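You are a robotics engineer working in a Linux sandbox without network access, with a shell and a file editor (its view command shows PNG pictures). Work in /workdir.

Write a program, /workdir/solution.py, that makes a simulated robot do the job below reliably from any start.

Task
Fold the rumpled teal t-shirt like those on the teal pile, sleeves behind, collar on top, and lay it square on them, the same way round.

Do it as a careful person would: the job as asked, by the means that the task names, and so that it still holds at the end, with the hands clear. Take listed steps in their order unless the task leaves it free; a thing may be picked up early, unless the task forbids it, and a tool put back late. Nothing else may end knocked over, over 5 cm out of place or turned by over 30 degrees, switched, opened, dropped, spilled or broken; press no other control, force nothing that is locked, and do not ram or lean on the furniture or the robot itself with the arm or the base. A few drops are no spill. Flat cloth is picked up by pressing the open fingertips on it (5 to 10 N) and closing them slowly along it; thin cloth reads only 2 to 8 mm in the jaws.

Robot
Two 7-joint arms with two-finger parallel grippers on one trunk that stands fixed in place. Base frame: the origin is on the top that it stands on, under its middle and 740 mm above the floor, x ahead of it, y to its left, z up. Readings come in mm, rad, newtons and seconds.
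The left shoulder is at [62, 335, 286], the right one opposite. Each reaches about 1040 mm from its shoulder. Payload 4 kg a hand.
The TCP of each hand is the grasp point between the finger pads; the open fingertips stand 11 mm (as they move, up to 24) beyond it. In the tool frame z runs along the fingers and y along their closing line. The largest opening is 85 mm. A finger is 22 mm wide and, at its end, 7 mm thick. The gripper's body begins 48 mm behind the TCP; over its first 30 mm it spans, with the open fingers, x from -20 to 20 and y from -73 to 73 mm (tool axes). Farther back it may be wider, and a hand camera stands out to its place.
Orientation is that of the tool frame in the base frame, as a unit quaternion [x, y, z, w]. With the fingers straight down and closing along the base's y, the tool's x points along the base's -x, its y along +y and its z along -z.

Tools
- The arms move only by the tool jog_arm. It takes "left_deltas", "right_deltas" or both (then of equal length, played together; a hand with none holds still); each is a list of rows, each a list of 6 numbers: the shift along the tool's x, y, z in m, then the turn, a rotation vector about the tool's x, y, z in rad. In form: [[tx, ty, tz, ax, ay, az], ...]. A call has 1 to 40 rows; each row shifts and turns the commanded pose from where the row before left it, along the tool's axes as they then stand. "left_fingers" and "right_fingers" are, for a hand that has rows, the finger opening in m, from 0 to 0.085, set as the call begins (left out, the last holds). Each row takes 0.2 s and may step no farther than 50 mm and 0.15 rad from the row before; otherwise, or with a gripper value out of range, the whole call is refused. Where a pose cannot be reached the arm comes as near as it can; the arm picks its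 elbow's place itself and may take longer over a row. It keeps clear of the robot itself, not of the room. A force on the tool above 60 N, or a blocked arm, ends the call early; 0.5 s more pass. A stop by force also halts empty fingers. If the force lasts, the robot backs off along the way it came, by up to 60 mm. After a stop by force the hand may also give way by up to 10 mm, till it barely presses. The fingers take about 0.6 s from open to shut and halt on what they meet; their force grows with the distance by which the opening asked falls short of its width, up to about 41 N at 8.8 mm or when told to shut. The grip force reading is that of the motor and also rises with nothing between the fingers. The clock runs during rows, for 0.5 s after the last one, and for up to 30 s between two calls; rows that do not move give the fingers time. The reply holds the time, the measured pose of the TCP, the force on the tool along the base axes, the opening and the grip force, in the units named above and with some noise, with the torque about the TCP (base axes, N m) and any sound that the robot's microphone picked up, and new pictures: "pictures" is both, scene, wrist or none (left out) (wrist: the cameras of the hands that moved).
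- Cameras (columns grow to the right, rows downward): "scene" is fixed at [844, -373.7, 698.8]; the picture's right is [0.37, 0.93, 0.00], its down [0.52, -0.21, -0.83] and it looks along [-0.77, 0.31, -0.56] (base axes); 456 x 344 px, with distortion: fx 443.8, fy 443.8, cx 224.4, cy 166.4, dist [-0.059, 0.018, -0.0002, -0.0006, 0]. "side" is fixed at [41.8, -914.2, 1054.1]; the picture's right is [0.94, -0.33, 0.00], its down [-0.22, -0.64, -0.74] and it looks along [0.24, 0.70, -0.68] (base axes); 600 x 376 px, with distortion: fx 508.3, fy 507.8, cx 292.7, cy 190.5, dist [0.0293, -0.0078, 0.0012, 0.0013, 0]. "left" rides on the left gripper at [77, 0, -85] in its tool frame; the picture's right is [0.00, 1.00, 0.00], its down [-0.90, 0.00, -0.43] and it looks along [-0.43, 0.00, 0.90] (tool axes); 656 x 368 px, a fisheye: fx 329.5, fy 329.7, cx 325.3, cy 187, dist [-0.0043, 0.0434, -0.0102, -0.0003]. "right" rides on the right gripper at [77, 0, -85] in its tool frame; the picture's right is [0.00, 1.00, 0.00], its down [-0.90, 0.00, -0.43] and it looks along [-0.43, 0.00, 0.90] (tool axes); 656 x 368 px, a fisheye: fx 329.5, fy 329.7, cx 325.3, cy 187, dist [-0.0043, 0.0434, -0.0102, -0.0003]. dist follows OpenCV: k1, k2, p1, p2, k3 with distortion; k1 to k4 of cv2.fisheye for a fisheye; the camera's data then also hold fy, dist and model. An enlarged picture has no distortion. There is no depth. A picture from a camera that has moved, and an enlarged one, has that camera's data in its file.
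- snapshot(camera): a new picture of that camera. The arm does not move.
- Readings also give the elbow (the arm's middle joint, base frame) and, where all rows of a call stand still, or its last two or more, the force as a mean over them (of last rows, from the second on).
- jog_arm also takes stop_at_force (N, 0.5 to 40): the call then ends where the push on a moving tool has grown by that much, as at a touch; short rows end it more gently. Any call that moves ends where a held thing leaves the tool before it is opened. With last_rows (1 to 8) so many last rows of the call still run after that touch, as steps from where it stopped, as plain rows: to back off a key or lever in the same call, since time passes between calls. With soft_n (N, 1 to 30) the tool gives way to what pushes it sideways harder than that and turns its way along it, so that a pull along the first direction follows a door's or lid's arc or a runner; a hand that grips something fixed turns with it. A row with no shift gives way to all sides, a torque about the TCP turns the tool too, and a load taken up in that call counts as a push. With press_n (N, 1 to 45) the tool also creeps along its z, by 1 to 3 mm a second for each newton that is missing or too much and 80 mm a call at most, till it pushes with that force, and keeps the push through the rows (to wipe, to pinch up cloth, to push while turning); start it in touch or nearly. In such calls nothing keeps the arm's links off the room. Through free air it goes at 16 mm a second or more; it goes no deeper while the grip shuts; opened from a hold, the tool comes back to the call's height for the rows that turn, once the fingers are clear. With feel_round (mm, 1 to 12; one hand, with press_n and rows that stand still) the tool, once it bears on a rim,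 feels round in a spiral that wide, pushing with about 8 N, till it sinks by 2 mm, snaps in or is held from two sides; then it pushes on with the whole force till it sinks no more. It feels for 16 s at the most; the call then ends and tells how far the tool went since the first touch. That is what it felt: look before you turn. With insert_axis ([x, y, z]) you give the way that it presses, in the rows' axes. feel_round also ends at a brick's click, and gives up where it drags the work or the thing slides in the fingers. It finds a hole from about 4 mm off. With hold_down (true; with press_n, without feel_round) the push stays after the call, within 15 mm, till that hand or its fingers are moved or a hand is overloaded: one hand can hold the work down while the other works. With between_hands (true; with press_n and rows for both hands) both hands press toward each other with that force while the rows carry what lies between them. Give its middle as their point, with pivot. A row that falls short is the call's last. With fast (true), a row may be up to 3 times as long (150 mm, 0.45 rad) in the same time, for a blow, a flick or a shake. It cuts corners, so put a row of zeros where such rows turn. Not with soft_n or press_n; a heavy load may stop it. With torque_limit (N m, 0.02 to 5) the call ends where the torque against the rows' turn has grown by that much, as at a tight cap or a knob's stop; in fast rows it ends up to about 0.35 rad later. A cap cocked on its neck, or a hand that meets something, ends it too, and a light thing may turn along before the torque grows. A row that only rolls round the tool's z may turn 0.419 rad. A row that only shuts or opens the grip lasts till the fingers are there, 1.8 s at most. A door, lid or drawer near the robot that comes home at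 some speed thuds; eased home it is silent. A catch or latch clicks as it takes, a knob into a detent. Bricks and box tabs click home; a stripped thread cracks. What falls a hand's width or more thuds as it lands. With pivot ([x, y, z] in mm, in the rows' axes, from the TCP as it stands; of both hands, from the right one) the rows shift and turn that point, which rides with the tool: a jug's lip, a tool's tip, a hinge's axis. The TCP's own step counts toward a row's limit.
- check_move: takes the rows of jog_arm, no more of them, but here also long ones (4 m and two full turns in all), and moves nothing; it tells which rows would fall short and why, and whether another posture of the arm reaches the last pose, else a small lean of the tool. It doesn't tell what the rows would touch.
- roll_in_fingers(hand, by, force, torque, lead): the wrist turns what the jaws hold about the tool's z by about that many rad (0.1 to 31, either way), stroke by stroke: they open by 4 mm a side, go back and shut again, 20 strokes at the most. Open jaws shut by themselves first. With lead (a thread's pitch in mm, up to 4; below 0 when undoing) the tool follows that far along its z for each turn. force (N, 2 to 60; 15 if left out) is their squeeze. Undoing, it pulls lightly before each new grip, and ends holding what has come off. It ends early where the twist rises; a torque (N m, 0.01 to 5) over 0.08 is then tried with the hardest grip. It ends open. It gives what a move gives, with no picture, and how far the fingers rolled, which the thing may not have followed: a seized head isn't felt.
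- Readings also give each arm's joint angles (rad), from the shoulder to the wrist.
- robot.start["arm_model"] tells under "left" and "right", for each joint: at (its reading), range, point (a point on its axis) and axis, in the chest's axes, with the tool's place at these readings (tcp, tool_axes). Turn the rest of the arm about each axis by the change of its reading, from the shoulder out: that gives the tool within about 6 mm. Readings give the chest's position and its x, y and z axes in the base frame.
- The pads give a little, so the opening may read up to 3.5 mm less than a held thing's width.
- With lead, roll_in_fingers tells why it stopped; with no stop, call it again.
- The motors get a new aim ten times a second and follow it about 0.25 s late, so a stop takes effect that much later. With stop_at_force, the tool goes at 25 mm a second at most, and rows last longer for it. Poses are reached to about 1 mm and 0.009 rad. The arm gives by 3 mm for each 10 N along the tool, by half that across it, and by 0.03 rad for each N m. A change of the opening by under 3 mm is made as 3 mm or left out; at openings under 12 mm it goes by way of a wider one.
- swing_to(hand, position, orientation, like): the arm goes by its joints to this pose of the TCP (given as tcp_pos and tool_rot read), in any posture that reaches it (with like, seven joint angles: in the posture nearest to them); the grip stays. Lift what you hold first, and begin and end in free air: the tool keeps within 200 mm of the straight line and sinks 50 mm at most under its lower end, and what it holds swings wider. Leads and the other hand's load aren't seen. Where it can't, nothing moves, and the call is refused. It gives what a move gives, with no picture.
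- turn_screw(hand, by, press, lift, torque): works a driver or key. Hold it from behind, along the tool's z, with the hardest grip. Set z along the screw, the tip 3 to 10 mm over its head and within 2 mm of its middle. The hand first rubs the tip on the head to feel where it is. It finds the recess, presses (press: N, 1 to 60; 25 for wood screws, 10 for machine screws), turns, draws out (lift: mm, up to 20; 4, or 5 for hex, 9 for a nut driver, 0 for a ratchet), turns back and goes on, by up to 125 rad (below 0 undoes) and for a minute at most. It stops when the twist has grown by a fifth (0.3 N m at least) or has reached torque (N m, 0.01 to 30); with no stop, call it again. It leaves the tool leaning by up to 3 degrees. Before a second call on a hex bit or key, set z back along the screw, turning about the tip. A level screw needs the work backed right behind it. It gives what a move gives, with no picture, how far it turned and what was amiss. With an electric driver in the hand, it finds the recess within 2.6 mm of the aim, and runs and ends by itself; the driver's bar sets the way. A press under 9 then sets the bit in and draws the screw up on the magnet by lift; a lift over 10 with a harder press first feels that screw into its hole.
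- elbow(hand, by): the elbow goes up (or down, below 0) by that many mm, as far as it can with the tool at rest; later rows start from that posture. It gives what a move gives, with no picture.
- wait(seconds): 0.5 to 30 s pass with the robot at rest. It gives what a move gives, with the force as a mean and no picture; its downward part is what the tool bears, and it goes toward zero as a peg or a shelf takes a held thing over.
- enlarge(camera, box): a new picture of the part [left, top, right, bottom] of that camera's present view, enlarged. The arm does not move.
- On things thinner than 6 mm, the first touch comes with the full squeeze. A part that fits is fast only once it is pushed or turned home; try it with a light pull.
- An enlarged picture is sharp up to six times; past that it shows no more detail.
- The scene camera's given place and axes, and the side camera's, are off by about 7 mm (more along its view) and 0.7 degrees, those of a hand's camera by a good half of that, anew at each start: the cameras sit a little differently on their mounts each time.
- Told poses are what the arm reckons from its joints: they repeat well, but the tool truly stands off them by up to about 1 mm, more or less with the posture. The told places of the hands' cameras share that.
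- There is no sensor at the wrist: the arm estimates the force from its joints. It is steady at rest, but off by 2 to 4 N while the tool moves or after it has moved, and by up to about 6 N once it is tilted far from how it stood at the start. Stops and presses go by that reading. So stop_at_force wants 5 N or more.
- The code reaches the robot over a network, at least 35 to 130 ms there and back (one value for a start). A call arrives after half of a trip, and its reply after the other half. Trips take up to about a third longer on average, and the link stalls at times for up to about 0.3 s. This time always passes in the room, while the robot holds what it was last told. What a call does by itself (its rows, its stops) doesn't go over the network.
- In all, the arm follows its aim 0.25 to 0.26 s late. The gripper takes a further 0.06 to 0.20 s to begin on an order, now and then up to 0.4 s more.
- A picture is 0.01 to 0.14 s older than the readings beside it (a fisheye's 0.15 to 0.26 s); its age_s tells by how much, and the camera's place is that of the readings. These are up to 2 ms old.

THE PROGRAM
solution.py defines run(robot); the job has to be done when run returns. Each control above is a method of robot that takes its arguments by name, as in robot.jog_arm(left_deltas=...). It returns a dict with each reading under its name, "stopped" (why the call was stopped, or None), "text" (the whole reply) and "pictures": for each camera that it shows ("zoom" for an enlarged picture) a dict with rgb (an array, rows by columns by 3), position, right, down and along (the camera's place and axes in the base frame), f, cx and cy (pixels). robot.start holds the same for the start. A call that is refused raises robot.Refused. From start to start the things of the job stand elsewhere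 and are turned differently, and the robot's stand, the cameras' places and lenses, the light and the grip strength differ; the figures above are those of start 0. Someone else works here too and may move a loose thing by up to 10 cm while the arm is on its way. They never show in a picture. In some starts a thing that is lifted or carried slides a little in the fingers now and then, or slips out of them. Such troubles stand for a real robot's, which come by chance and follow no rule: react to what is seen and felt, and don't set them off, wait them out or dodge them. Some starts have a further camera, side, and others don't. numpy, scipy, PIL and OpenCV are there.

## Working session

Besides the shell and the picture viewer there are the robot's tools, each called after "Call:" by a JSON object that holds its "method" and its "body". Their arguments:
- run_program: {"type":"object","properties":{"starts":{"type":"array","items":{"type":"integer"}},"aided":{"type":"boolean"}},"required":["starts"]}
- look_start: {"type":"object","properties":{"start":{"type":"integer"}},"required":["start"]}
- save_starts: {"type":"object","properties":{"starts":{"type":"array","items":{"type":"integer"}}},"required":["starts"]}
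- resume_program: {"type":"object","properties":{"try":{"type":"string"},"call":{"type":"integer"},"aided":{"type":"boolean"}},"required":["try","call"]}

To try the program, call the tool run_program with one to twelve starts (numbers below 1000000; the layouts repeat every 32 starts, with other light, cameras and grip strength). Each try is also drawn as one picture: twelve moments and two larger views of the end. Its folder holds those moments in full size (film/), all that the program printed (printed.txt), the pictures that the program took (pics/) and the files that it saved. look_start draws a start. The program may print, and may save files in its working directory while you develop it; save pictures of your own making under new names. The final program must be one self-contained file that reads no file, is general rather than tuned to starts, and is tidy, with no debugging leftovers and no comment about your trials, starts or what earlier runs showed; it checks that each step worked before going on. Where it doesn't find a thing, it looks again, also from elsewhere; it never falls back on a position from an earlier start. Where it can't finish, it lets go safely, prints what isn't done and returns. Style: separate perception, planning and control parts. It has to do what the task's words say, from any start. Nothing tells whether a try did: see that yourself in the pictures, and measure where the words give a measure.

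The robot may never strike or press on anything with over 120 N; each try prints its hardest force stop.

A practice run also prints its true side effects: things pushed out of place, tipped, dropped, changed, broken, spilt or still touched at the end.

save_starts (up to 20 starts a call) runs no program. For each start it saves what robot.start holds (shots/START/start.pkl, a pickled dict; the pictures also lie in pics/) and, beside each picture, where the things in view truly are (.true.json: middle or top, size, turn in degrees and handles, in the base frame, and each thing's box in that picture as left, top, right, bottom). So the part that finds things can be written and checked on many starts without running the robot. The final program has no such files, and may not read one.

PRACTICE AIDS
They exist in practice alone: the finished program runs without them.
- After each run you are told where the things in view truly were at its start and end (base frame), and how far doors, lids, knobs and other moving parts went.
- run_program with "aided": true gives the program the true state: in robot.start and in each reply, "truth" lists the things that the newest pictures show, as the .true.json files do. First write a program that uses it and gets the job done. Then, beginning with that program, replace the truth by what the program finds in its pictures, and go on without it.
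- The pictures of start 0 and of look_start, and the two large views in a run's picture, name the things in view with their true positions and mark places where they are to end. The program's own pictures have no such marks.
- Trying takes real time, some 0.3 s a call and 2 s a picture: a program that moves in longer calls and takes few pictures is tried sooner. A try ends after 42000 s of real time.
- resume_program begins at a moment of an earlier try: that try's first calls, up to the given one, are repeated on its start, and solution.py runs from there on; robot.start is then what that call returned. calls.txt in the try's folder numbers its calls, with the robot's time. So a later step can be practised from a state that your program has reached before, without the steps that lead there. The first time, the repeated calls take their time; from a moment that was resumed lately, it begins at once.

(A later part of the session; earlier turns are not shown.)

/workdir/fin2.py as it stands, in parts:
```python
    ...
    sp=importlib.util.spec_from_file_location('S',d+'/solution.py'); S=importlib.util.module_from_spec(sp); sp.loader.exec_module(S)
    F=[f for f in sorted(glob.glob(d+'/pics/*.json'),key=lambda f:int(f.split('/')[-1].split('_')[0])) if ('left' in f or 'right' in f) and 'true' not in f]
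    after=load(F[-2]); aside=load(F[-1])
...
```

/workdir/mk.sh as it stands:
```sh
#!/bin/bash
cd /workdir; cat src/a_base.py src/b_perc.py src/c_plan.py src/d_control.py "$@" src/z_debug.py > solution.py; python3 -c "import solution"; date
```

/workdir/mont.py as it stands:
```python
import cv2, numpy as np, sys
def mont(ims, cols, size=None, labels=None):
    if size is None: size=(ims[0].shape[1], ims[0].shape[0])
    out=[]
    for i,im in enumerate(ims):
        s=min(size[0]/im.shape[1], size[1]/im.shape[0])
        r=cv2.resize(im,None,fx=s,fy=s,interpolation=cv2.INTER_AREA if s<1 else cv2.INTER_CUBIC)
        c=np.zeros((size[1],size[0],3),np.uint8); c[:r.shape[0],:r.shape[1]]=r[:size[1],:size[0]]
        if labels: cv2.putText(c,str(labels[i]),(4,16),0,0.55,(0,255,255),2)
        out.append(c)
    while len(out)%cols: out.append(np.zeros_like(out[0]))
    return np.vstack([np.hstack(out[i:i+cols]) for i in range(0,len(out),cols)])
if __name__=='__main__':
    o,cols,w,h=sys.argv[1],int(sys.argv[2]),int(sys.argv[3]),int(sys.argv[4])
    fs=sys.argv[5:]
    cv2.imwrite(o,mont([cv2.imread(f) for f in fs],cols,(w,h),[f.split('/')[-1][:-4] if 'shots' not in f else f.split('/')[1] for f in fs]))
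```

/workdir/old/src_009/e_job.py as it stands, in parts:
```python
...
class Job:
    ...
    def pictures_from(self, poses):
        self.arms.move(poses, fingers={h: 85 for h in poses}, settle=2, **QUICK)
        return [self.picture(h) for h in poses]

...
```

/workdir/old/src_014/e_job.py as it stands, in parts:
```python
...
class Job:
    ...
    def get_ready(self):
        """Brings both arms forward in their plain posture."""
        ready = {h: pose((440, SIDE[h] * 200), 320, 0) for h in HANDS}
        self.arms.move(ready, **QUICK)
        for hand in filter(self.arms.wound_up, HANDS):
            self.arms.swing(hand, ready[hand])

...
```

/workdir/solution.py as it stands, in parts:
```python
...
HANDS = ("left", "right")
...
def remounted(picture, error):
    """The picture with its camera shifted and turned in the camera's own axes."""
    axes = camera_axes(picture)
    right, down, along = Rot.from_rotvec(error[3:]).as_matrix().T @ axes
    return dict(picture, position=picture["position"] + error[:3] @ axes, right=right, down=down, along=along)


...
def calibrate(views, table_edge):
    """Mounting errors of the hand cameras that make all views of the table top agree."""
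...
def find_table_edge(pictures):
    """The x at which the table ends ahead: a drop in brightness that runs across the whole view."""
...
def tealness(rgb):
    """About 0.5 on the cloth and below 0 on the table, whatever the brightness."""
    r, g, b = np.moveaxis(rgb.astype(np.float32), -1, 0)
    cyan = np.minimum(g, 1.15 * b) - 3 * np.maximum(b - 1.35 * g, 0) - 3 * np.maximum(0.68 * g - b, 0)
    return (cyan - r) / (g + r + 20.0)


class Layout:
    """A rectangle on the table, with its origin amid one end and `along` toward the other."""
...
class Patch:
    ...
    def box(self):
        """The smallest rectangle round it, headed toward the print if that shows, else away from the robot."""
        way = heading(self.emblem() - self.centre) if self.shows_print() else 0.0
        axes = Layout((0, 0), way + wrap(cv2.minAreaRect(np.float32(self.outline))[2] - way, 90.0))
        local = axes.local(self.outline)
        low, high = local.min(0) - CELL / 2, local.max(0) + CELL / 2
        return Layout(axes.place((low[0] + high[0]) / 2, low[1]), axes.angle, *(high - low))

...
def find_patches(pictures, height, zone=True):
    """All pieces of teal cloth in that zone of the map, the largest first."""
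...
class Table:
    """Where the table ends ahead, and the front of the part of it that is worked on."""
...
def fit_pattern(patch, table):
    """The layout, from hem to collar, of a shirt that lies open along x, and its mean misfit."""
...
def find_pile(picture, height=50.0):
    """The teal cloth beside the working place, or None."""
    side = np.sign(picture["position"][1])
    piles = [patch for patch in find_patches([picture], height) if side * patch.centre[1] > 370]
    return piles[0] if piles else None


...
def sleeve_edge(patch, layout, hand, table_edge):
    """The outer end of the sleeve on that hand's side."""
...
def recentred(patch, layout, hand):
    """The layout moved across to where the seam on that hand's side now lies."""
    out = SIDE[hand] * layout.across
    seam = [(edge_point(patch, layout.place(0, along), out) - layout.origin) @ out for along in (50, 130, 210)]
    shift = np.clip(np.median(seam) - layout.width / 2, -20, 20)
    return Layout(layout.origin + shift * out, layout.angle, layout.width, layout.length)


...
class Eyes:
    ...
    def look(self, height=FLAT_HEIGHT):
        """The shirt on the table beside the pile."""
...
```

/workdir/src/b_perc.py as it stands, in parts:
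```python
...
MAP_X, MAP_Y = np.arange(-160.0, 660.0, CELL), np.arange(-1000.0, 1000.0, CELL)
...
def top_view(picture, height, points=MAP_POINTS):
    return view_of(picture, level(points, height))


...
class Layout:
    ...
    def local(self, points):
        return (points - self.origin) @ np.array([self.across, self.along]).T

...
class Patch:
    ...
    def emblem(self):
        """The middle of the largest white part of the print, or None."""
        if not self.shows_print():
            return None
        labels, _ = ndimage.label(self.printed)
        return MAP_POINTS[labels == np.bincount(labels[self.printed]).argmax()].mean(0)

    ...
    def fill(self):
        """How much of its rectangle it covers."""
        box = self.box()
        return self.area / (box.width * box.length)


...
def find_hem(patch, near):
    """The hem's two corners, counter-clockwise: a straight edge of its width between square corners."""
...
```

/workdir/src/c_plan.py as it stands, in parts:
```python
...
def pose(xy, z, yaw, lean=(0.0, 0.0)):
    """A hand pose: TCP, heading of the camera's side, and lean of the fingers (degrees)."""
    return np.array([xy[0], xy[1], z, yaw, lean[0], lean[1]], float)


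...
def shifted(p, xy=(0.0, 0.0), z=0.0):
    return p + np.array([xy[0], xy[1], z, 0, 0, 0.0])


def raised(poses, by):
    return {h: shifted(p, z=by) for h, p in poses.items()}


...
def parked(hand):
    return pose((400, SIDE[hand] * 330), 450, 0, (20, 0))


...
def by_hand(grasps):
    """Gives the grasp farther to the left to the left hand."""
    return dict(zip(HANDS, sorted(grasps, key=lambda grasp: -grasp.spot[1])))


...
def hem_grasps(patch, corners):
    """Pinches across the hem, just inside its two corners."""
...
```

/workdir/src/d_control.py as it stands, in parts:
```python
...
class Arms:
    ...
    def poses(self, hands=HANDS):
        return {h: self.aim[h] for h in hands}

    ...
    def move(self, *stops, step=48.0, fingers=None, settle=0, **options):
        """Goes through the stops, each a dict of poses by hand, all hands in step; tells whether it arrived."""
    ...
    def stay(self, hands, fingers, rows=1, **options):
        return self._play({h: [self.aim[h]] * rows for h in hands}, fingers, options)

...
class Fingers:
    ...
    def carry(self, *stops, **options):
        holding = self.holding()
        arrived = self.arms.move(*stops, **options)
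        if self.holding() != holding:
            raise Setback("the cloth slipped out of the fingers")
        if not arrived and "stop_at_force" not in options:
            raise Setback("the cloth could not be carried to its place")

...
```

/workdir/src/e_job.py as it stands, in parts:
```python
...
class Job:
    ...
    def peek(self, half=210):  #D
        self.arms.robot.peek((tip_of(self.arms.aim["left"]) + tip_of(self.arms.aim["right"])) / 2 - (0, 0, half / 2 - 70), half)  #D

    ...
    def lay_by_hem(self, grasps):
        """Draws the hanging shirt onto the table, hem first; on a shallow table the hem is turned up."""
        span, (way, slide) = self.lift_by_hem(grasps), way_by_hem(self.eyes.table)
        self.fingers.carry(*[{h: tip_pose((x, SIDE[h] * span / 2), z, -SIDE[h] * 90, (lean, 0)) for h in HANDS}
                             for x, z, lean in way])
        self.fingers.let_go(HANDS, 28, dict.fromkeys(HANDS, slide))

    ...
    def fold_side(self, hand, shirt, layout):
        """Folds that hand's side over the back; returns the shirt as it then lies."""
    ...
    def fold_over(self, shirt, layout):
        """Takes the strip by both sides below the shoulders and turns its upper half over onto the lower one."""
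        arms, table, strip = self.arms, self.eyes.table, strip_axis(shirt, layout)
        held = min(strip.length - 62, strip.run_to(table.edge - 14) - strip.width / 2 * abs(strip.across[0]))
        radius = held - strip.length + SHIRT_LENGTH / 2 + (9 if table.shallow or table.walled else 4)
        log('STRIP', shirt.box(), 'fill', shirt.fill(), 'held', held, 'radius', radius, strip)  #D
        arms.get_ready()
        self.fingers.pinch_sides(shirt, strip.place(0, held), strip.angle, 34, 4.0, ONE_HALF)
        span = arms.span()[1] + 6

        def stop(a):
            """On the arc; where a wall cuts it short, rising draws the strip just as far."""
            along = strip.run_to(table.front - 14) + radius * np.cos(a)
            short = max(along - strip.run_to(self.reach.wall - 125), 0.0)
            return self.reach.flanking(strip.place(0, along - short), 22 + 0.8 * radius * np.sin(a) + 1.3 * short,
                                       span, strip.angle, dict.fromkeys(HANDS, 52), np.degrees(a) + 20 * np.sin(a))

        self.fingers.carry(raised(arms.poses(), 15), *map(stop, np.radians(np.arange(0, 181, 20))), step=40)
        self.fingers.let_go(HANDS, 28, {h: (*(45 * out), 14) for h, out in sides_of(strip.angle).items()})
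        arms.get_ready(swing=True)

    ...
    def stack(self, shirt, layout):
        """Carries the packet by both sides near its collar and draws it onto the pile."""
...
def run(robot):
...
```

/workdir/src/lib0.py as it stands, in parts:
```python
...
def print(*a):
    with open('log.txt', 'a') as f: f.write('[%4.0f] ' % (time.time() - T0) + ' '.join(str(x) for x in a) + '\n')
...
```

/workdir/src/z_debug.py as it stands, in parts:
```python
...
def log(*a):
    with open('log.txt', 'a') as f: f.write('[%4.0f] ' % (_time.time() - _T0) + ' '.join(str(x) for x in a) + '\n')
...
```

View /workdir/v/a.jpg

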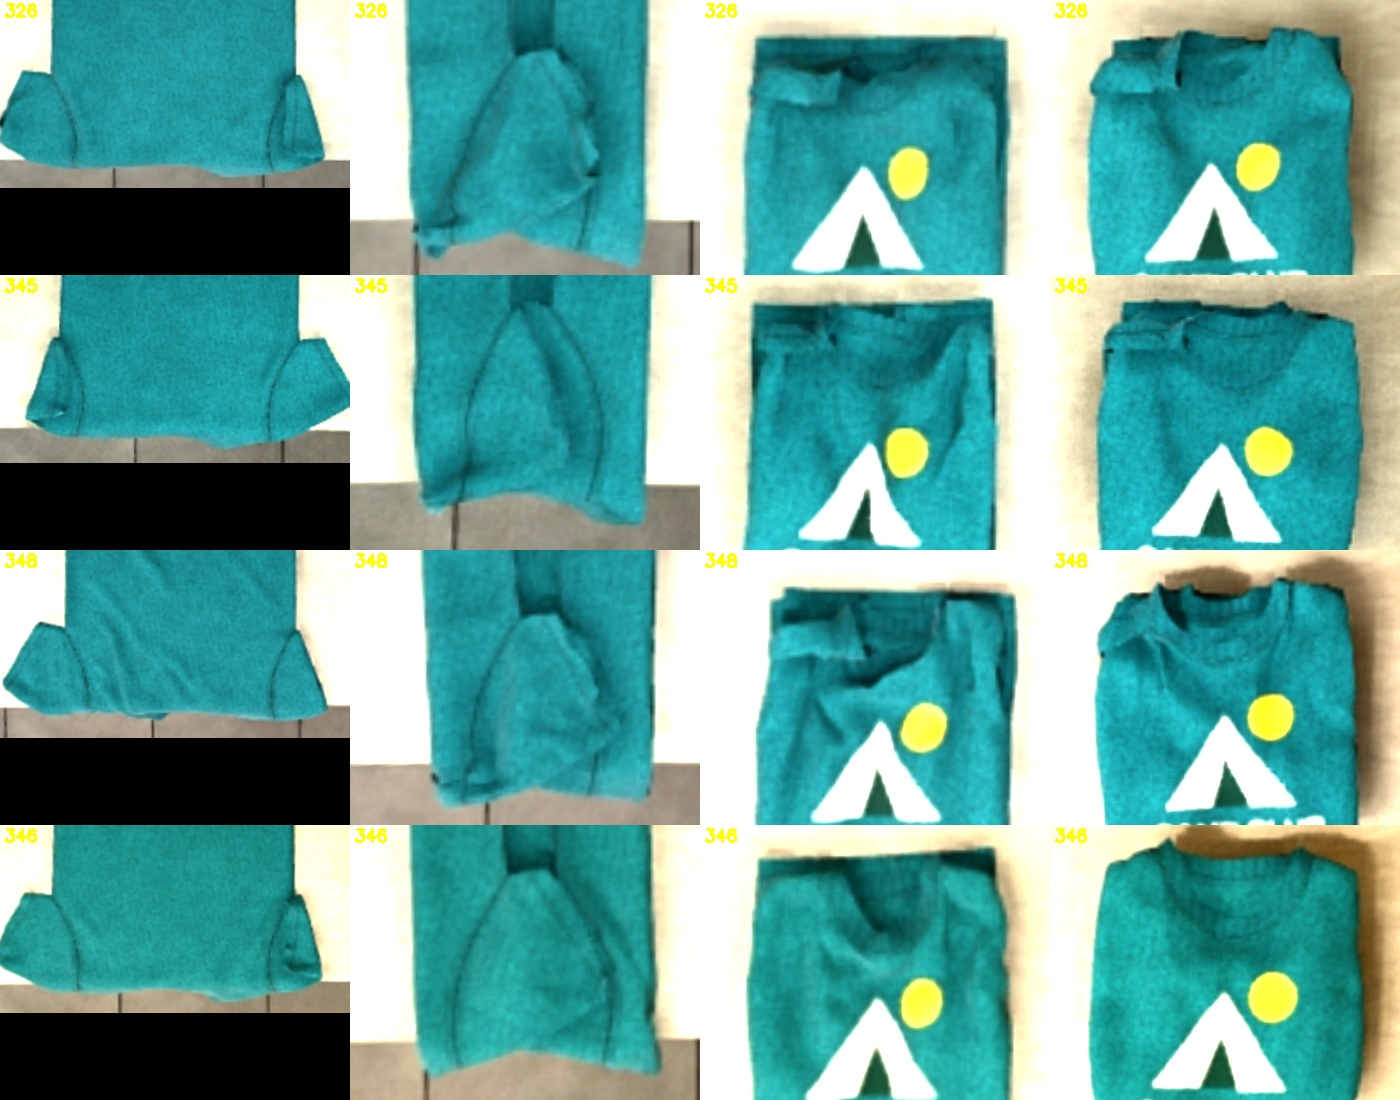

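```bash
cd /workdir && cat rs.sh; for s in 038_start326 040_start345 040_start348; do echo $s $(grep snapshot runs/$s/calls.txt | cut -d' ' -f1 | tail -15); done; for s in 038_start326 040_start345 040_start348; do cut -c1-60 runs/$s/pics/000_scene.json; echo; cut -c1-60 runs/$s/pics/000_side.json; echo; done; nproc
```

```text
#!/bin/bash
# rs.sh RUN_startK 'python statements using job' : builds a solution for resume_program
cd /workdir; ./mk.sh src/e_job.py
python3 - "$1" "$2" <<'P'
import sys,re
from data import *
d='runs/'+sys.argv[1]; t=open(d+'/log.txt').read()
m=re.search(r'pile \(array\(\[ *([-\d.]+) *, *([-\d.]+)',t); e=re.search(r'edge ([\d.]+)',t).group(1)
M={h:v.tolist() for h,v in mounts(d).items()}
open('solution.py','a').write(f'''
RESUME = True
def resumed(job):
    global VARIANT
    eyes = job.eyes; eyes.edge = {e}; eyes.pile = Layout(np.array([{m.group(1)} - 113.5, {m.group(2)}]), 0.0, 207, 227); eyes.mount = {{h: np.array(v) for h, v in {M}.items()}}
    log('pile (array([%.1f, %.1f])' % tuple(eyes.pile.centre)); log('edge', eyes.edge, 'mount', {{h: (m * [1, 1, 1, 1000, 1000, 1000]).round(1).tolist() for h, m in eyes.mount.items()}})
    {sys.argv[2]}
''')
P
038_start326 57 58 69 70 84 85 97 98 112 114 116 117 140 142 144
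040_start345 58 59 70 71 85 86 98 99 113 115 117 118 141 143 145
040_start348 304 305 317 318 331 332 345 346 360 362 364 365 388 390 392
{"position": [137.6, -729.7, 806.3], "right": [0.9422, -0.33

{"position": [922.8, -341.5, 672.5], "right": [0.2616, 0.965

{"position": [774.9, -242.1, 632.6], "right": [0.4835, 0.875

{"position": [472.1, 554.7, 551.2], "right": [-0.8876, 0.460

{"position": [1005.9, 279.4, 977.4], "right": [-0.3765, 0.92

{"position": [806.4, -234.9, 632.8], "right": [0.5987, 0.801

2
```

```bash
cd /workdir && cat > rs2.py <<'EOF'
#!/usr/bin/env python3
"""rs2.py RUN_startK LAIDCALL EFILE BODYFILE: debug solution for resuming a clean run; `layout` is that of the look at LAIDCALL"""
import sys,os,glob,json,cv2,numpy as np,subprocess,textwrap,importlib.util
d='runs/'+sys.argv[1]; cache=f'/tmp/rs_{sys.argv[1]}_{sys.argv[2]}.txt'
if not os.path.exists(cache):
    sp=importlib.util.spec_from_file_location('S','old/solution_040.py'); S=importlib.util.module_from_spec(sp); sp.loader.exec_module(S)
    def load(f):
        p={k:(np.array(v) if isinstance(v,list) and k!='dist' else v) for k,v in json.load(open(f)).items()}
        p['rgb']=cv2.imread(f[:-4]+'png')[...,::-1].copy(); return ('left' if 'left' in f else 'right'),p
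    num=lambda f:int(f.split('/')[-1].split('_')[0])
    V=[load(f) for f in sorted(glob.glob(d+'/pics/*.json'),key=num) if num(f)>0 and 'true' not in f]
    calls=[int(l.split()[0]) for l in open(d+'/calls.txt') if 'snapshot' in l]
    e=S.find_table_edge([p for _,p in V[:2]]); M=S.calibrate(V[4:12],e); P=[S.remounted(p,M[h]) for h,p in V]
    e=S.find_table_edge(P[2:4]); T=S.Table(e,False); i=calls.index(int(sys.argv[2]))
    L,_=S.fit_pattern(S.find_patches(P[i-1:i+1],4,np.abs(S.MAP_Y)<370)[0],T); B=S.find_pile(P[13],62).box()
    open(cache,'w').write(f'''
RESUME = True
def resumed(job):
    eyes, arms = job.eyes, job.arms; eyes.table = Table({e}, False); eyes.mount = {{h: np.array(v) for h, v in { {h:v.tolist() for h,v in M.items()} }.items()}}
    eyes.pile = Layout({B.origin.tolist()}, {B.angle}, {B.width}, {B.length}); eyes.pile.hand = 'left'; eyes.pile.height = 62
    log('pile (array([%.1f, %.1f])' % tuple(eyes.pile.centre)); log('edge', {e}, 'mount', {{h: (m * [1, 1, 1, 1000, 1000, 1000]).round(1).tolist() for h, m in eyes.mount.items()}})
    layout = Layout({L.origin.tolist()}, {L.angle}, {L.width}, {L.length}); peek = arms.robot.peek
''')
subprocess.run(['./mk.sh',sys.argv[3]])
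open('solution.py','a').write(open(cache).read()+textwrap.indent(open(sys.argv[4]).read(),'    '))
print(open(cache).read().splitlines()[-1])
EOF
chmod +x rs2.py; cat > /tmp/b.py <<'EOF'
peek((485, 0, 0), 200)
shirt = job.fold_side("left", eyes.look(), layout); peek((485, -40, 0), 160)
shirt = job.fold_side("right", shirt, recentred(shirt, layout, "right")); peek((485, 0, 0), 130)
EOF
./rs2.py 040_start345 71 src/e_job.py /tmp/b.py
```

```text
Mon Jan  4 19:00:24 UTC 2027
    layout = Layout([58.81286885638548, 4.50023989061317], -0.13797963373374955, 346.23891335898793, 479.3157255091021); peek = arms.robot.peek
```

Call:
{"method": "resume_program", "body": {"try": "040_start345", "call": 71, "aided": true}}

```text
start 345: the program ran to its end; ended at 182 s after 35 calls; force stops 0; side effects: none; picture: runs/041_start345/film.png
truly, at the start (base frame, mm): teal t-shirt middle [223.0, 3.0, 33.0], its own corners (two of the hem, then the upper outer ends) [[244.0, 50.0, 35.0], [256.0, 28.0, 1.0], [220.0, -37.0, 1.0], [187.0, 118.0, 11.0]], the middle of its top edge [159.0, 4.0, 2.0], 18% lying open
truly, at the end (base frame, mm): teal t-shirt middle [307.0, 0.0, 7.0], its own corners (two of the hem, then the upper outer ends) [[59.0, -10.0, 15.0], [65.0, 30.0, 32.0], [426.0, -68.0, 13.0], [455.0, 4.0, 10.0]], the middle of its top edge [500.0, -2.0, -34.0], 47% lying open
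```

```bash
cd /workdir; python3 mont.py v/a.jpg 3 500 430 runs/041_start345/peek*.jpg
```

```text
(no output)
```

View /workdir/v/a.jpg

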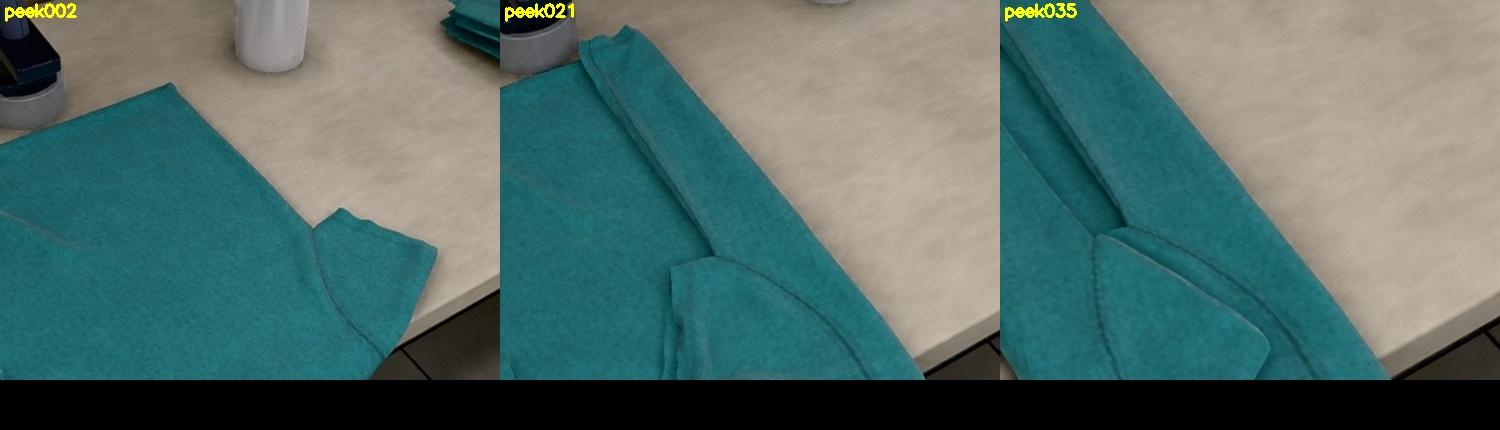

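```bash
cd /workdir && cat > /tmp/pre.py <<'EOF'
def front(tag):
    p = eyes.pictures_from({"right": pose((650, -20), 90, -90, (-8, 0))})[0]
    cv2.imwrite('peek%s.jpg' % tag, np.rot90(p['rgb'][:, 250:, ::-1]))
EOF
cat /tmp/pre.py > /tmp/b.py; cat >> /tmp/b.py <<'EOF'
front('a')
shirt = job.fold_side("left", eyes.look(), layout); front('b')
shirt = job.fold_side("right", shirt, recentred(shirt, layout, "right")); front('c')
job.fold_over(shirt, layout); eyes.look(16); log('PACKET')
EOF
./rs2.py 040_start345 71 src/e_job.py /tmp/b.py
```

```text
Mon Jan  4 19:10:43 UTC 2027
    layout = Layout([58.81286885638548, 4.50023989061317], -0.13797963373374955, 346.23891335898793, 479.3157255091021); peek = arms.robot.peek
```

Call:
{"method": "resume_program", "body": {"try": "040_start345", "call": 71, "aided": true}}

```text
start 345: the program ran to its end; ended at 244 s after 54 calls; force stops 0; side effects: none; picture: runs/042_start345/film.png
truly, at the start (base frame, mm): teal t-shirt middle [223.0, 3.0, 33.0], its own corners (two of the hem, then the upper outer ends) [[244.0, 50.0, 35.0], [256.0, 28.0, 1.0], [220.0, -37.0, 1.0], [187.0, 118.0, 11.0]], the middle of its top edge [159.0, 4.0, 2.0], 18% lying open
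truly, at the end (base frame, mm): teal t-shirt middle [352.0, -5.0, 15.0], its own corners (two of the hem, then the upper outer ends) [[235.0, -25.0, 13.0], [231.0, 15.0, 19.0], [354.0, 45.0, 9.0], [392.0, -16.0, 7.0]], the middle of its top edge [233.0, -1.0, 14.0], 26% lying open
```

```bash
cd /workdir; python3 mont.py v/a.jpg 4 400 440 runs/042_start345/peek*.jpg $(ls runs/042_start345/pics/*right.png | tail -1); grep -E "TRUE|STRIP" runs/042_start345/log.txt | cut -c1-200
```

```text
[   0]       TRUE [[60, -169, 15], [59, 175, 8], [438, 259, 9], [454, -172, 23]] neck [496, -2, -40] open 0.92 top 23.0 
[   3]       TRUE [[60, -169, 15], [59, 175, 8], [438, 259, 9], [454, -172, 23]] neck [496, -2, -40] open 0.92 top 23.0 
[   6]       TRUE [[60, -169, 15], [59, 175, 8], [438, 259, 9], [454, -172, 23]] neck [496, -2, -40] open 0.92 top 23.0 
[  73]       TRUE [[55, -162, 15], [60, 33, 30], [431, -55, 13], [453, -162, 23]] neck [495, 9, -37] open 0.68 top 30.0 
[  76]       TRUE [[55, -162, 15], [60, 33, 30], [431, -55, 13], [453, -162, 23]] neck [495, 9, -37] open 0.68 top 30.0 
[ 154]       TRUE [[57, -15, 23], [59, 24, 26], [424, -63, 13], [445, 64, 16]] neck [499, -2, -34] open 0.46 top 28.0 
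[ 158]       TRUE [[57, -15, 23], [59, 24, 26], [424, -63, 13], [445, 64, 16]] neck [499, -2, -34] open 0.46 top 28.0 
[ 158] STRIP <o [45.  7.] c [276.   5.] ang -0.4 w 186 len 462> fill 0.9442184563614016 held 412.8130301106068 radius 171.8130301106068 <o [53.  6.] c [296.   4.] ang -0.4 w 186 len 486>
[ 339]       TRUE [[235, -25, 13], [231, 15, 19], [354, 45, 9], [392, -16, 7]] neck [233, -1, 14] open 0.26 top 44.0 
```

View /workdir/v/a.jpg

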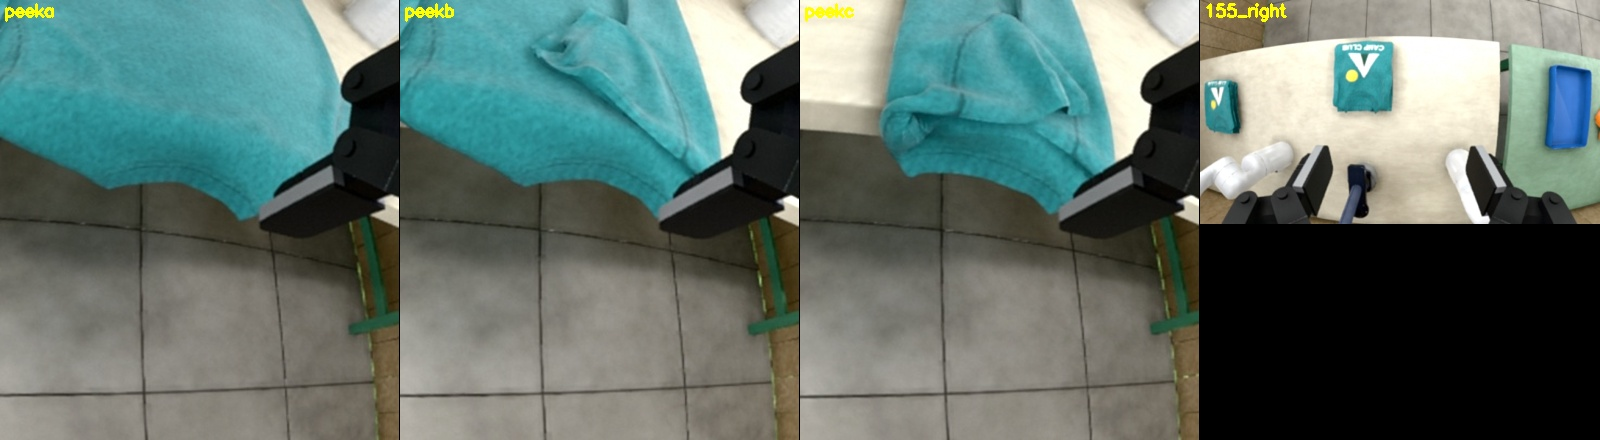

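```bash
cd /workdir && cat /tmp/pre.py > /tmp/b.py; cat >> /tmp/b.py <<'EOF'
front('c')
job.fold_over(eyes.look(), layout); p = eyes.pictures_from({"right": pose((330, 0), 300, 0, (15, 0)), "left": parked("left")})[0]
cv2.imwrite('peekz.jpg', top_view(p, 16, np.stack(np.meshgrid(np.arange(190, 500, .7), np.arange(-140, 140, .7), indexing='ij'), -1))[0][..., ::-1])
s = find_patches([p], 16, np.abs(MAP_Y) < 300)[0]; print(s.box(), round(s.fill(), 2), s.box().local(s.emblem()))
EOF
./rs2.py 040_start345 71 src/e_job.py /tmp/b.py
```

```text
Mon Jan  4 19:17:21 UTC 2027
    layout = Layout([58.81286885638548, 4.50023989061317], -0.13797963373374955, 346.23891335898793, 479.3157255091021); peek = arms.robot.peek
```

Call:
{"method": "resume_program", "body": {"try": "040_start345", "call": 99, "aided": true}}

```text
start 345: the program ran to its end; ended at 227 s after 20 calls; force stops 0; side effects: none; picture: runs/043_start345/film.png
truly, at the start (base frame, mm): teal t-shirt middle [223.0, 3.0, 33.0], its own corners (two of the hem, then the upper outer ends) [[244.0, 50.0, 35.0], [256.0, 28.0, 1.0], [220.0, -37.0, 1.0], [187.0, 118.0, 11.0]], the middle of its top edge [159.0, 4.0, 2.0], 18% lying open
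truly, at the end (base frame, mm): teal t-shirt middle [353.0, -6.0, 15.0], its own corners (two of the hem, then the upper outer ends) [[237.0, -26.0, 22.0], [247.0, 25.0, 31.0], [350.0, 54.0, 8.0], [389.0, -19.0, 5.0]], the middle of its top edge [251.0, 4.0, 9.0], 26% lying open
<o [229.  -5.] c [346.  -5.] ang 0.0 w 208 len 234> 0.93 [ -8.4 163.9]
```

```bash
cd /workdir && python3 - <<'EOF'
s=open('src/e_job.py').read()
a="        self.fingers.carry(raised(arms.poses(), 15), *map(stop, np.radians(np.arange(0, 181, 20))), step=40)\n"
assert a in s
open('/tmp/e1.py','w').write(s.replace(a,"""        wipe = [{h: shifted(p, -back * strip.along, up) for h, p in arms.poses().items()} for back, up in ((0, 6), (60, 6), (50, 50), (-10, 40))]
        self.fingers.carry(*wipe, *map(stop, np.radians(np.arange(0, 181, 20))), step=40)
"""))
EOF
./rs2.py 040_start345 71 /tmp/e1.py /tmp/b.py
```

```text
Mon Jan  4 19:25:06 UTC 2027
    layout = Layout([58.81286885638548, 4.50023989061317], -0.13797963373374955, 346.23891335898793, 479.3157255091021); peek = arms.robot.peek
```

Call:
{"method": "resume_program", "body": {"try": "040_start345", "call": 99, "aided": true}}

```text
start 345: the program ran to its end; ended at 229 s after 21 calls; force stops 0; side effects: none; picture: runs/044_start345/film.png
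truly, at the start (base frame, mm): teal t-shirt middle [223.0, 3.0, 33.0], its own corners (two of the hem, then the upper outer ends) [[244.0, 50.0, 35.0], [256.0, 28.0, 1.0], [220.0, -37.0, 1.0], [187.0, 118.0, 11.0]], the middle of its top edge [159.0, 4.0, 2.0], 18% lying open
truly, at the end (base frame, mm): teal t-shirt middle [354.0, -5.0, 16.0], its own corners (two of the hem, then the upper outer ends) [[237.0, -27.0, 15.0], [233.0, 24.0, 22.0], [369.0, 46.0, 9.0], [397.0, -47.0, 9.0]], the middle of its top edge [238.0, 1.0, 20.0], 26% lying open
<o [222.   0.] c [342.   0.] ang 0.0 w 211 len 241> 0.9 [ -7.3 172.6]
```

```bash
cd /workdir; python3 mont.py v/a.jpg 4 380 420 runs/04[34]_start345/peek*.jpg
```

```text
(no output)
```

View /workdir/v/a.jpg

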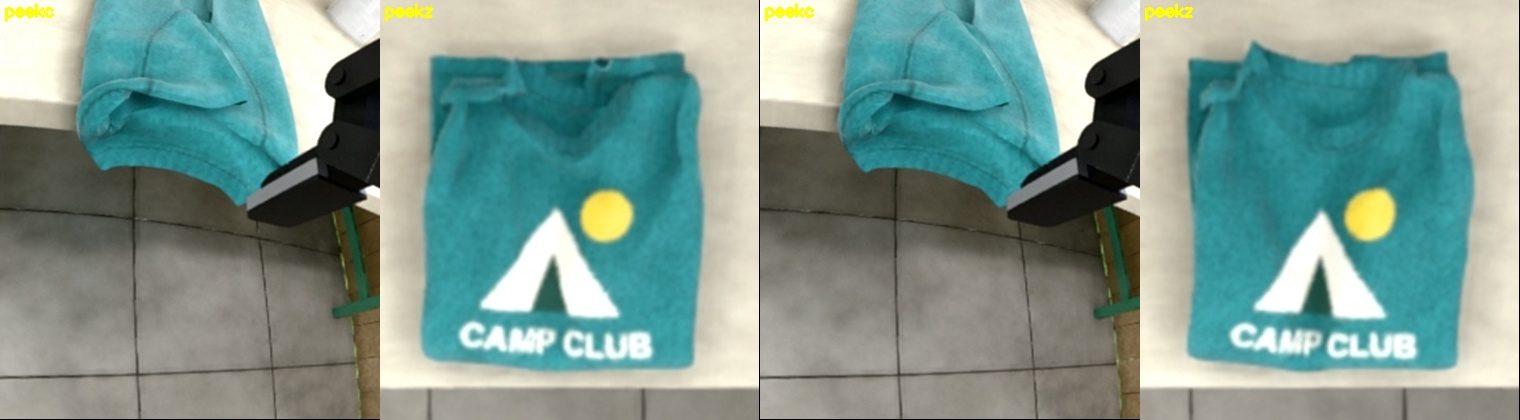

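```bash
cd /workdir && cp old/solution_040.py solution.py && cat > t20.py <<'EOF'
import sys,cv2,glob,json,numpy as np,solution as S
from mont import mont
def load(f):
    p={k:(np.array(v) if isinstance(v,list) and k!='dist' else v) for k,v in json.load(open(f)).items()}
    p['rgb']=cv2.imread(f[:-4]+'png')[...,::-1].copy(); return ('left' if 'left' in f else 'right'),p
num=lambda f:int(f.split('/')[-1].split('_')[0])
def G(x0,x1,y0,y1,mm=.8): return np.stack(np.meshgrid(np.arange(x0,x1,mm),np.arange(y0,y1,mm),indexing='ij'),-1)
def E(im):
    m=np.median(im[...,1][S.tealness(im)>.2]); return np.uint8(np.clip((im/m)**1.5*150,0,255))[...,::-1]
ims=[];lab=[]
for d in [d for r in sys.argv[1].split(',') for d in sorted(glob.glob(f'runs/{r}*'))]:
    s=int(d.split('start')[-1])
    if s%32 in (14,27): continue
    V=[load(f) for f in sorted(glob.glob(d+'/pics/*.json'),key=num) if num(f)>0 and 'true' not in f]
    e=S.find_table_edge([p for _,p in V[:2]]); M=S.calibrate(V[4:12],e); P=[S.remounted(p,M[h]) for h,p in V]
    e=S.find_table_edge(P[2:4]); T=S.Table(e,False); L=[p for p in P if abs(p['position'][1])<200]
    sh=S.find_patches(L[-8:-6],4,np.abs(S.MAP_Y)<370)[0]; lay,_=S.fit_pattern(sh,T)
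    far=[sh.points[np.abs(sh.points[:,1]-lay.centre[1]-y)<15,0].max()-e for y in (-95,95)]
    pk=S.find_patches(L[-2:],16,np.abs(S.MAP_Y)<370)[0]; b=pk.box()
    print(s,'edge',e,'hem %.0f ang %.1f len %.0f over %.0f'%(lay.origin[0],lay.angle,lay.length,lay.origin[0]+lay.length-e),'out',np.int32(far),'sleeves',[np.int32(S.sleeve_edge(sh,lay,h,e)).tolist() for h in S.HANDS[::-1]],'pk %.0fx%.0f %.2f'%(b.width,b.length,pk.fill()),flush=True)
    t=S.find_pile(P[-2],85).box()
    ims.append(np.vstack([E(S.top_view(L[-1],16,G(-10,90,-125,125,1)+b.origin)[0]),E(S.top_view(P[-2],85,G(-10,90,-125,125,1)+t.origin)[0])])); lab.append(s)
cv2.imwrite('v/a.jpg',mont(ims,6,None,lab))
EOF
python3 t20.py 038,039,040
```

```text
320 edge 480.0 hem 54 ang -0.6 len 482 over 55 out [10 22] sleeves [[416, -269], [418, 257]] pk 201x228 0.90
321 edge 480.0 hem 48 ang 0.4 len 482 over 50 out [12 28] sleeves [[414, -253], [426, 235]] pk 202x237 0.88
322 edge 480.0 hem 50 ang -0.9 len 482 over 52 out [16 26] sleeves [[417, -254], [443, 227]] pk 200x236 0.96
323 edge 480.0 hem 56 ang 1.0 len 482 over 58 out [12 30] sleeves [[425, -245], [442, 241]] pk 209x244 0.91
324 edge 480.0 hem 56 ang 0.7 len 479 over 54 out [ 8 24] sleeves [[456, -210], [435, 237]] pk 198x238 0.93
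325 edge 480.0 hem 55 ang -3.8 len 480 over 54 out [14 22] sleeves [[391, -277], [458, 201]] pk 201x234 0.87
326 edge 480.0 hem 66 ang 0.1 len 482 over 68 out [ 8 20] sleeves [[423, -243], [458, 223]] pk 205x226 0.96
327 edge 482.0 hem 66 ang -2.7 len 482 over 66 out [12 20] sleeves [[442, -233], [460, 209]] pk 204x232 0.94
328 edge 480.0 hem 53 ang 1.1 len 482 over 55 out [10 24] sleeves [[415, -266], [432, 225]] pk 193x229 0.95
329 edge 480.0 hem 63 ang -0.5 len 478 over 61 out [10 20] sleeves [[458, -213], [458, 220]] pk 204x228 0.94
330 edge 480.0 hem 56 ang 2.5 len 481 over 58 out [ 8 24] sleeves [[456, -211], [425, 241]] pk 203x235 0.93
331 edge 480.0 hem 70 ang -1.9 len 482 over 72 out [ 6 20] sleeves [[456, -237], [458, 221]] pk 198x230 0.96
332 edge 481.0 hem 67 ang -3.3 len 475 over 61 out [ 7 17] sleeves [[429, -243], [460, 213]] pk 210x239 0.92
333 edge 482.0 hem 42 ang -0.3 len 482 over 42 out [14 24] sleeves [[397, -264], [429, 229]] pk 196x234 0.91
335 edge 481.0 hem 55 ang 0.8 len 482 over 56 out [11 27] sleeves [[421, -239], [435, 238]] pk 204x237 0.93
336 edge 480.0 hem 48 ang 0.3 len 482 over 50 out [16 24] sleeves [[423, -244], [436, 239]] pk 203x241 0.94
337 edge 481.0 hem 47 ang -1.6 len 482 over 48 out [15 23] sleeves [[401, -259], [444, 219]] pk 204x233 0.90
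338 edge 430.0 hem 43 ang -1.2 len 429 over 42 out [18 24] sleeves [[371, -233], [371, 225]] pk 204x242 0.90
339 edge 482.0 hem 65 ang -3.3 len 478 over 62 out [ 8 18] sleeves [[434, -239], [460, 217]] pk 194x231 0.96
340 edge 429.0 hem 51 ang -1.4 len 456 over 78 out [15 25] sleeves [[380, -223], [397, 219]] pk 206x215 0.91
341 edge 480.0 hem 49 ang -2.3 len 482 over 51 out [18 28] sleeves [[427, -241], [450, 217]] pk 194x233 0.91
342 edge 481.0 hem 73 ang -1.3 len 478 over 70 out [ 9 19] sleeves [[454, -233], [452, 225]] pk 199x229 0.95
343 edge 482.0 hem 69 ang 1.6 len 480 over 67 out [ 6 18] sleeves [[460, -227], [458, 227]] pk 205x235 0.94
344 edge 480.0 hem 53 ang 0.7 len 482 over 55 out [12 28] sleeves [[442, -216], [440, 237]] pk 193x227 0.90
345 edge 480.0 hem 59 ang -0.1 len 479 over 58 out [12 24] sleeves [[447, -218], [424, 263]] pk 200x235 0.95
346 edge 481.0 hem 62 ang -0.7 len 479 over 60 out [11 25] sleeves [[429, -265], [459, 213]] pk 203x233 0.92
348 edge 482.0 hem 74 ang -0.5 len 482 over 74 out [10 14] sleeves [[435, -256], [459, 215]] pk 199x230 0.96
349 edge 480.0 hem 50 ang -2.9 len 482 over 52 out [14 24] sleeves [[422, -245], [449, 215]] pk 197x235 0.91
350 edge 480.0 hem 52 ang 0.4 len 482 over 54 out [14 26] sleeves [[442, -213], [440, 219]] pk 210x237 0.92
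351 edge 481.0 hem 54 ang 1.6 len 481 over 54 out [ 7 25] sleeves [[454, -221], [434, 237]] pk 214x234 0.92
```

View /workdir/v/a.jpg

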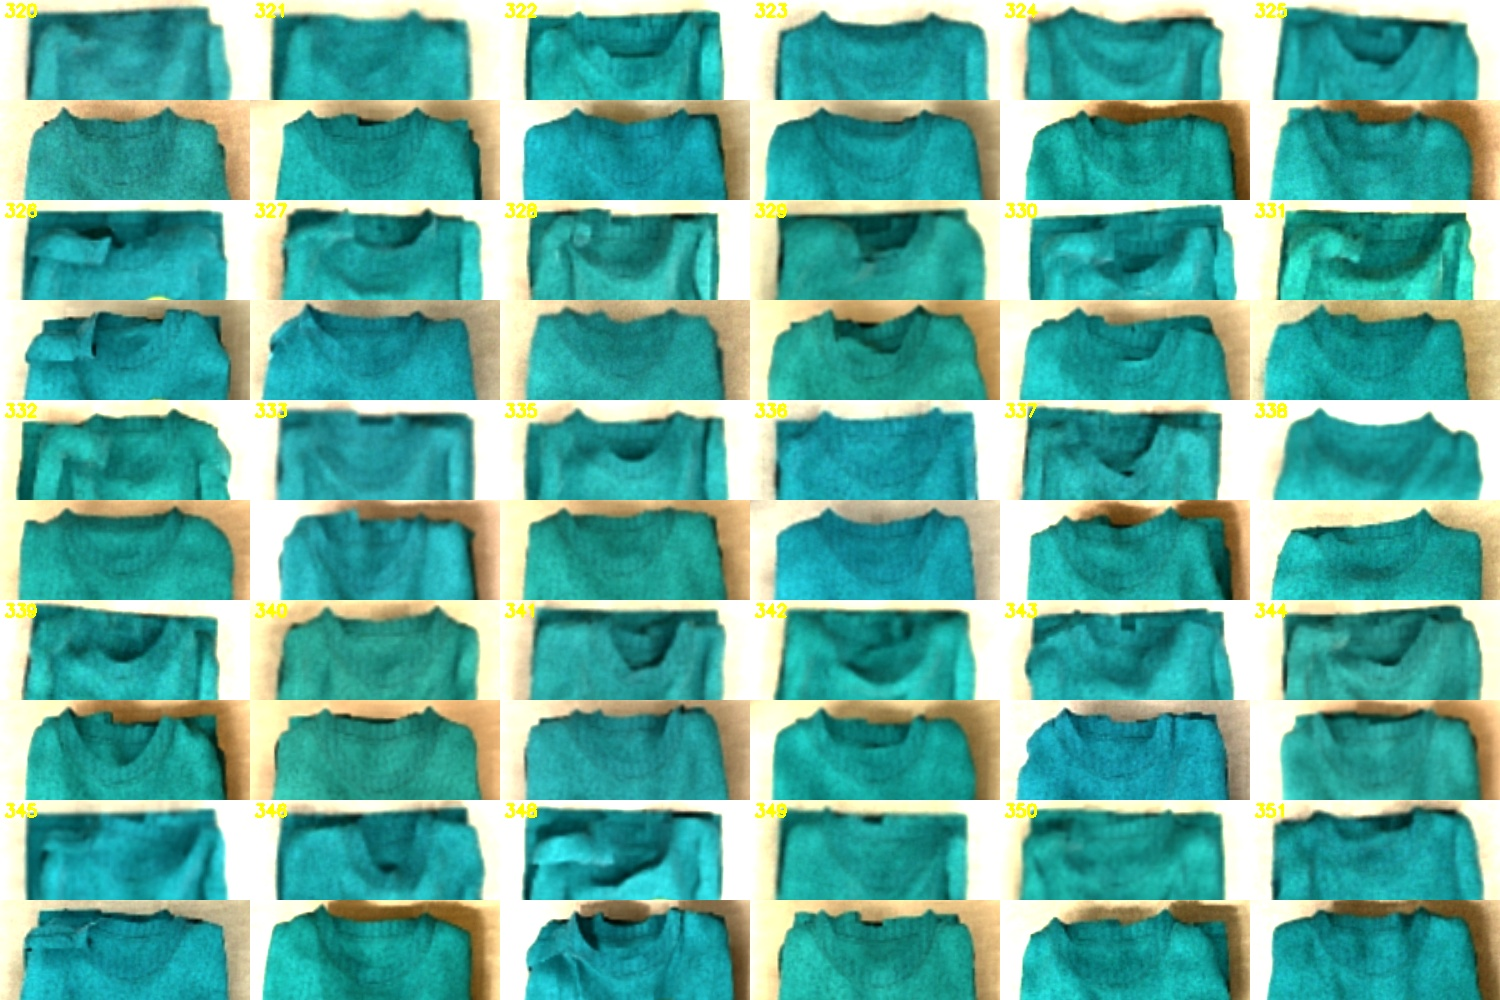

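```bash
cd /workdir && cat > t21.py <<'EOF'
import glob,re,sys,numpy as np
R=[]
for f in [f for r in sys.argv[1].split(',') for f in sorted(glob.glob(f'runs/{r}*/log.txt'))]:
    s=int(f.split('start')[1].split('/')[0])
    if s%32 in (14,18,20,27): continue
    W=None
    for l in open(f):
        m=re.search(r'STATE (\w+)',l)
        if m and m[1]!='laid': st=m[1][:3]; hm=re.findall(r'array\(\[ *([-\d.]+)',l)
        m=re.search(r'hem span (\d+)',l)
        if m: W=[]; sp=m[1]
        if W is not None and 'jog_arm' in l: W.append(re.findall(r' w([\d.]+)',l))
        m=re.search(r'STATE laid.*misfit ([\d.]+) <o \[ *([-\d.]+)',l)
        if m and W:
            w=[x for x in W if len(x)==2 and float(x[0])<12]
            if w and float(m[1])<3.2: R.append((int(float(m[2])),'/'.join(w[-1]),st,sp,'/'.join(str(int(float(x))) for x in hm)))
            W=None
print(' | '.join(' '.join(map(str,r)) for r in sorted(R)))
EOF
python3 t21.py 028,032,037; grep -A14 "hem span" runs/032_start32/log.txt | cut -c1-70,120-175 | head -16
```

```text
42 2.8/2.1 str 336 405/405 | 45 2.1/2.1 str 338 403/402 | 47 1.8/2.1 tur 338 464/126 | 48 2.8/2.0 str 334 394/398 | 50 2.4/2.0 str 338 390/412 | 51 1.6/2.4 str 332 422/411 | 51 2.0/2.0 res 334 388/403 | 52 1.6/2.0 res 334 408/404 | 52 1.9/1.9 str 339 394/395 | 52 2.3/2.0 str 334 399/396 | 53 2.0/2.7 res 334 395/403 | 54 1.5/2.0 res 334 352/368 | 54 1.8/2.1 str 338 411/406 | 54 2.0/2.0 str 334 412/418 | 55 1.8/2.1 str 337 415/413 | 56 1.5/1.5 res 329 399/400 | 56 2.4/2.1 res 336 390/379 | 57 1.4/2.5 str 338 402/404 | 57 1.9/1.9 str 333 402/403 | 58 1.6/1.6 str 336 418/412 | 58 1.7/1.7 str 334 390/405 | 58 1.7/2.4 str 336 402/402 | 61 1.6/1.6 str 337 377/398 | 61 2.0/2.0 str 334 400/394 | 61 2.4/2.9 res 334 432/393 | 64 1.6/2.0 res 334 398/389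 | 65 1.5/2.0 str 340 401/408 | 65 1.7/1.7 res 334 384/394 | 68 1.6/2.1 str 339 418/419 | 68 1.7/2.3 str 340 415/384 | 71 1.7/2.1 str 335 422/402 | 73 2.0/2.4 str 334 394/403 | 74 1.7/2.0 str 334 397/392 | 74 2.0/2.5 res 334 399/396 | 78 1.5/1.5 res 334 407/396
[ 553] hem span 336.20546771002773 turn -0.14065255223110285
[ 553] pinch {'left': array([402. , 150.3,  23.1, -90. ,   0. ,  -0. ],   -0. ,    0. ])}
[ 554]   #58 jog_arm t=115.3 | l [400,153,112] F[-1,0,0] w32.0 q[7,29,3] F[-1,-1,2] w32.4 q[2,29,-31,115,22,42,44] e[260,-329,
[ 559]   #59 jog_arm t=116.5 | l [400,153,27] F[-1,-1,1] w32.0 q[13,398] F[-1,0,1] w32.4 q[9,39,-22,119,30,28,36] e[320,-294,6
[ 573]   #60 jog_arm t=117.7 | l [400,153,25] F[-1,0,7] w32.4 q[13,39,] F[0,2,7] w32.9 q[9,39,-21,119,30,27,36] e[322,-293,613
[ 593]   #61 jog_arm t=118.8 | l [400,152,26] F[-2,-1,8] w2.8 q[13,39,] F[-1,0,5] w2.1 q[9,39,-22,119,30,27,36] e[321,-293,614
[ 636]   #62 jog_arm t=122.2 | l [398,167,517] F[0,-3,0] w2.8 q[-2,8,- F[1,1,0] w2.1 q[-5,8,-38,61,6,104,60] e[110,-341,703] 
[ 689]   #63 jog_arm t=127.2 | l [102,169,32] F[-1,0,-2] w2.8 q[17,45, F[0,1,-1] w2.1 q[17,45,-35,140,10,26,32] e[347,-252,584
[ 705]   #64 jog_arm t=128.4 | l [102,169,33] F[-2,1,-1] w27.6 q[17,45] F[-1,1,-1] w28.1 q[16,46,-35,140,10,26,32] e[348,-252,
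[ 723]   #65 jog_arm t=129.9 | l [66,168,132] F[-2,-1,-2] w28.1 q[6,253] F[-2,2,-2] w28.1 q[7,27,-53,139,-4,44,33] e[244,-315,
[ 760]   #66 jog_arm t=132.6 | l [243,150,546] F[0,-3,0] w85.1 q[-36,-151,547] F[-1,0,-2] w85.1 q[-36,-29,-36,76,-21,107,-8] e
[ 765] STATE laid area 169760.0 misfit 1.2 <o [42.  2.] c [283.   5.] 
[ 765] FLAP left {'left': array([431.3, 225.1]), 'right': array([ 69.5
[ 813]   #69 jog_arm t=136.1 | l [440,200,317] F[0,-1,0] w85.1 q[-23,2319] F[-1,0,-2] w85.1 q[-25,23,-63,89,21,81,-40] e[202,-
[ 864]   #70 swing_to t=139.9 | l [440,200,320] F[0,-2,-2] w85.1 q[24,19] F[-1,0,-2] w85.1 q[-25,23,-63,89,21,81,-40] e[202,-4
```

```bash
cd /workdir && cat > /tmp/b.py <<'EOF'
def T(tag):
    arms.robot.lastname = ''; peek((95, 0, 15), 200); t = arms.robot.truth; print(tag, t['own_corners'][:2], t['neck'], t['centre'])
def let_go(hands, opening=45, slide=None, rise=100):
    T('held'); arms.stay(hands, opening); T('open')
    clear = {h: shifted(p, slide[h], slide[h][2]) if slide else p for h, p in arms.poses(hands).items()}
    arms.move(clear); T('slid'); arms.move(raised(clear, rise)); T('risen')
shirt = eyes.look(); arms.get_ready(); job.fingers.let_go = let_go
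g = hem_grasps(shirt, find_hem(shirt, (420, 0))); job.lay_by_hem(by_hand(g))
print(fit_pattern(eyes.look(), eyes.table))
EOF
./rs2.py 038_start326 70 src/e_job.py /tmp/b.py
```

```text
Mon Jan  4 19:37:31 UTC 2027
    layout = Layout([66.1560574431092, 4.675604172669907], 0.13316816399353115, 351.1409048271472, 482.0001807257568); peek = arms.robot.peek
```

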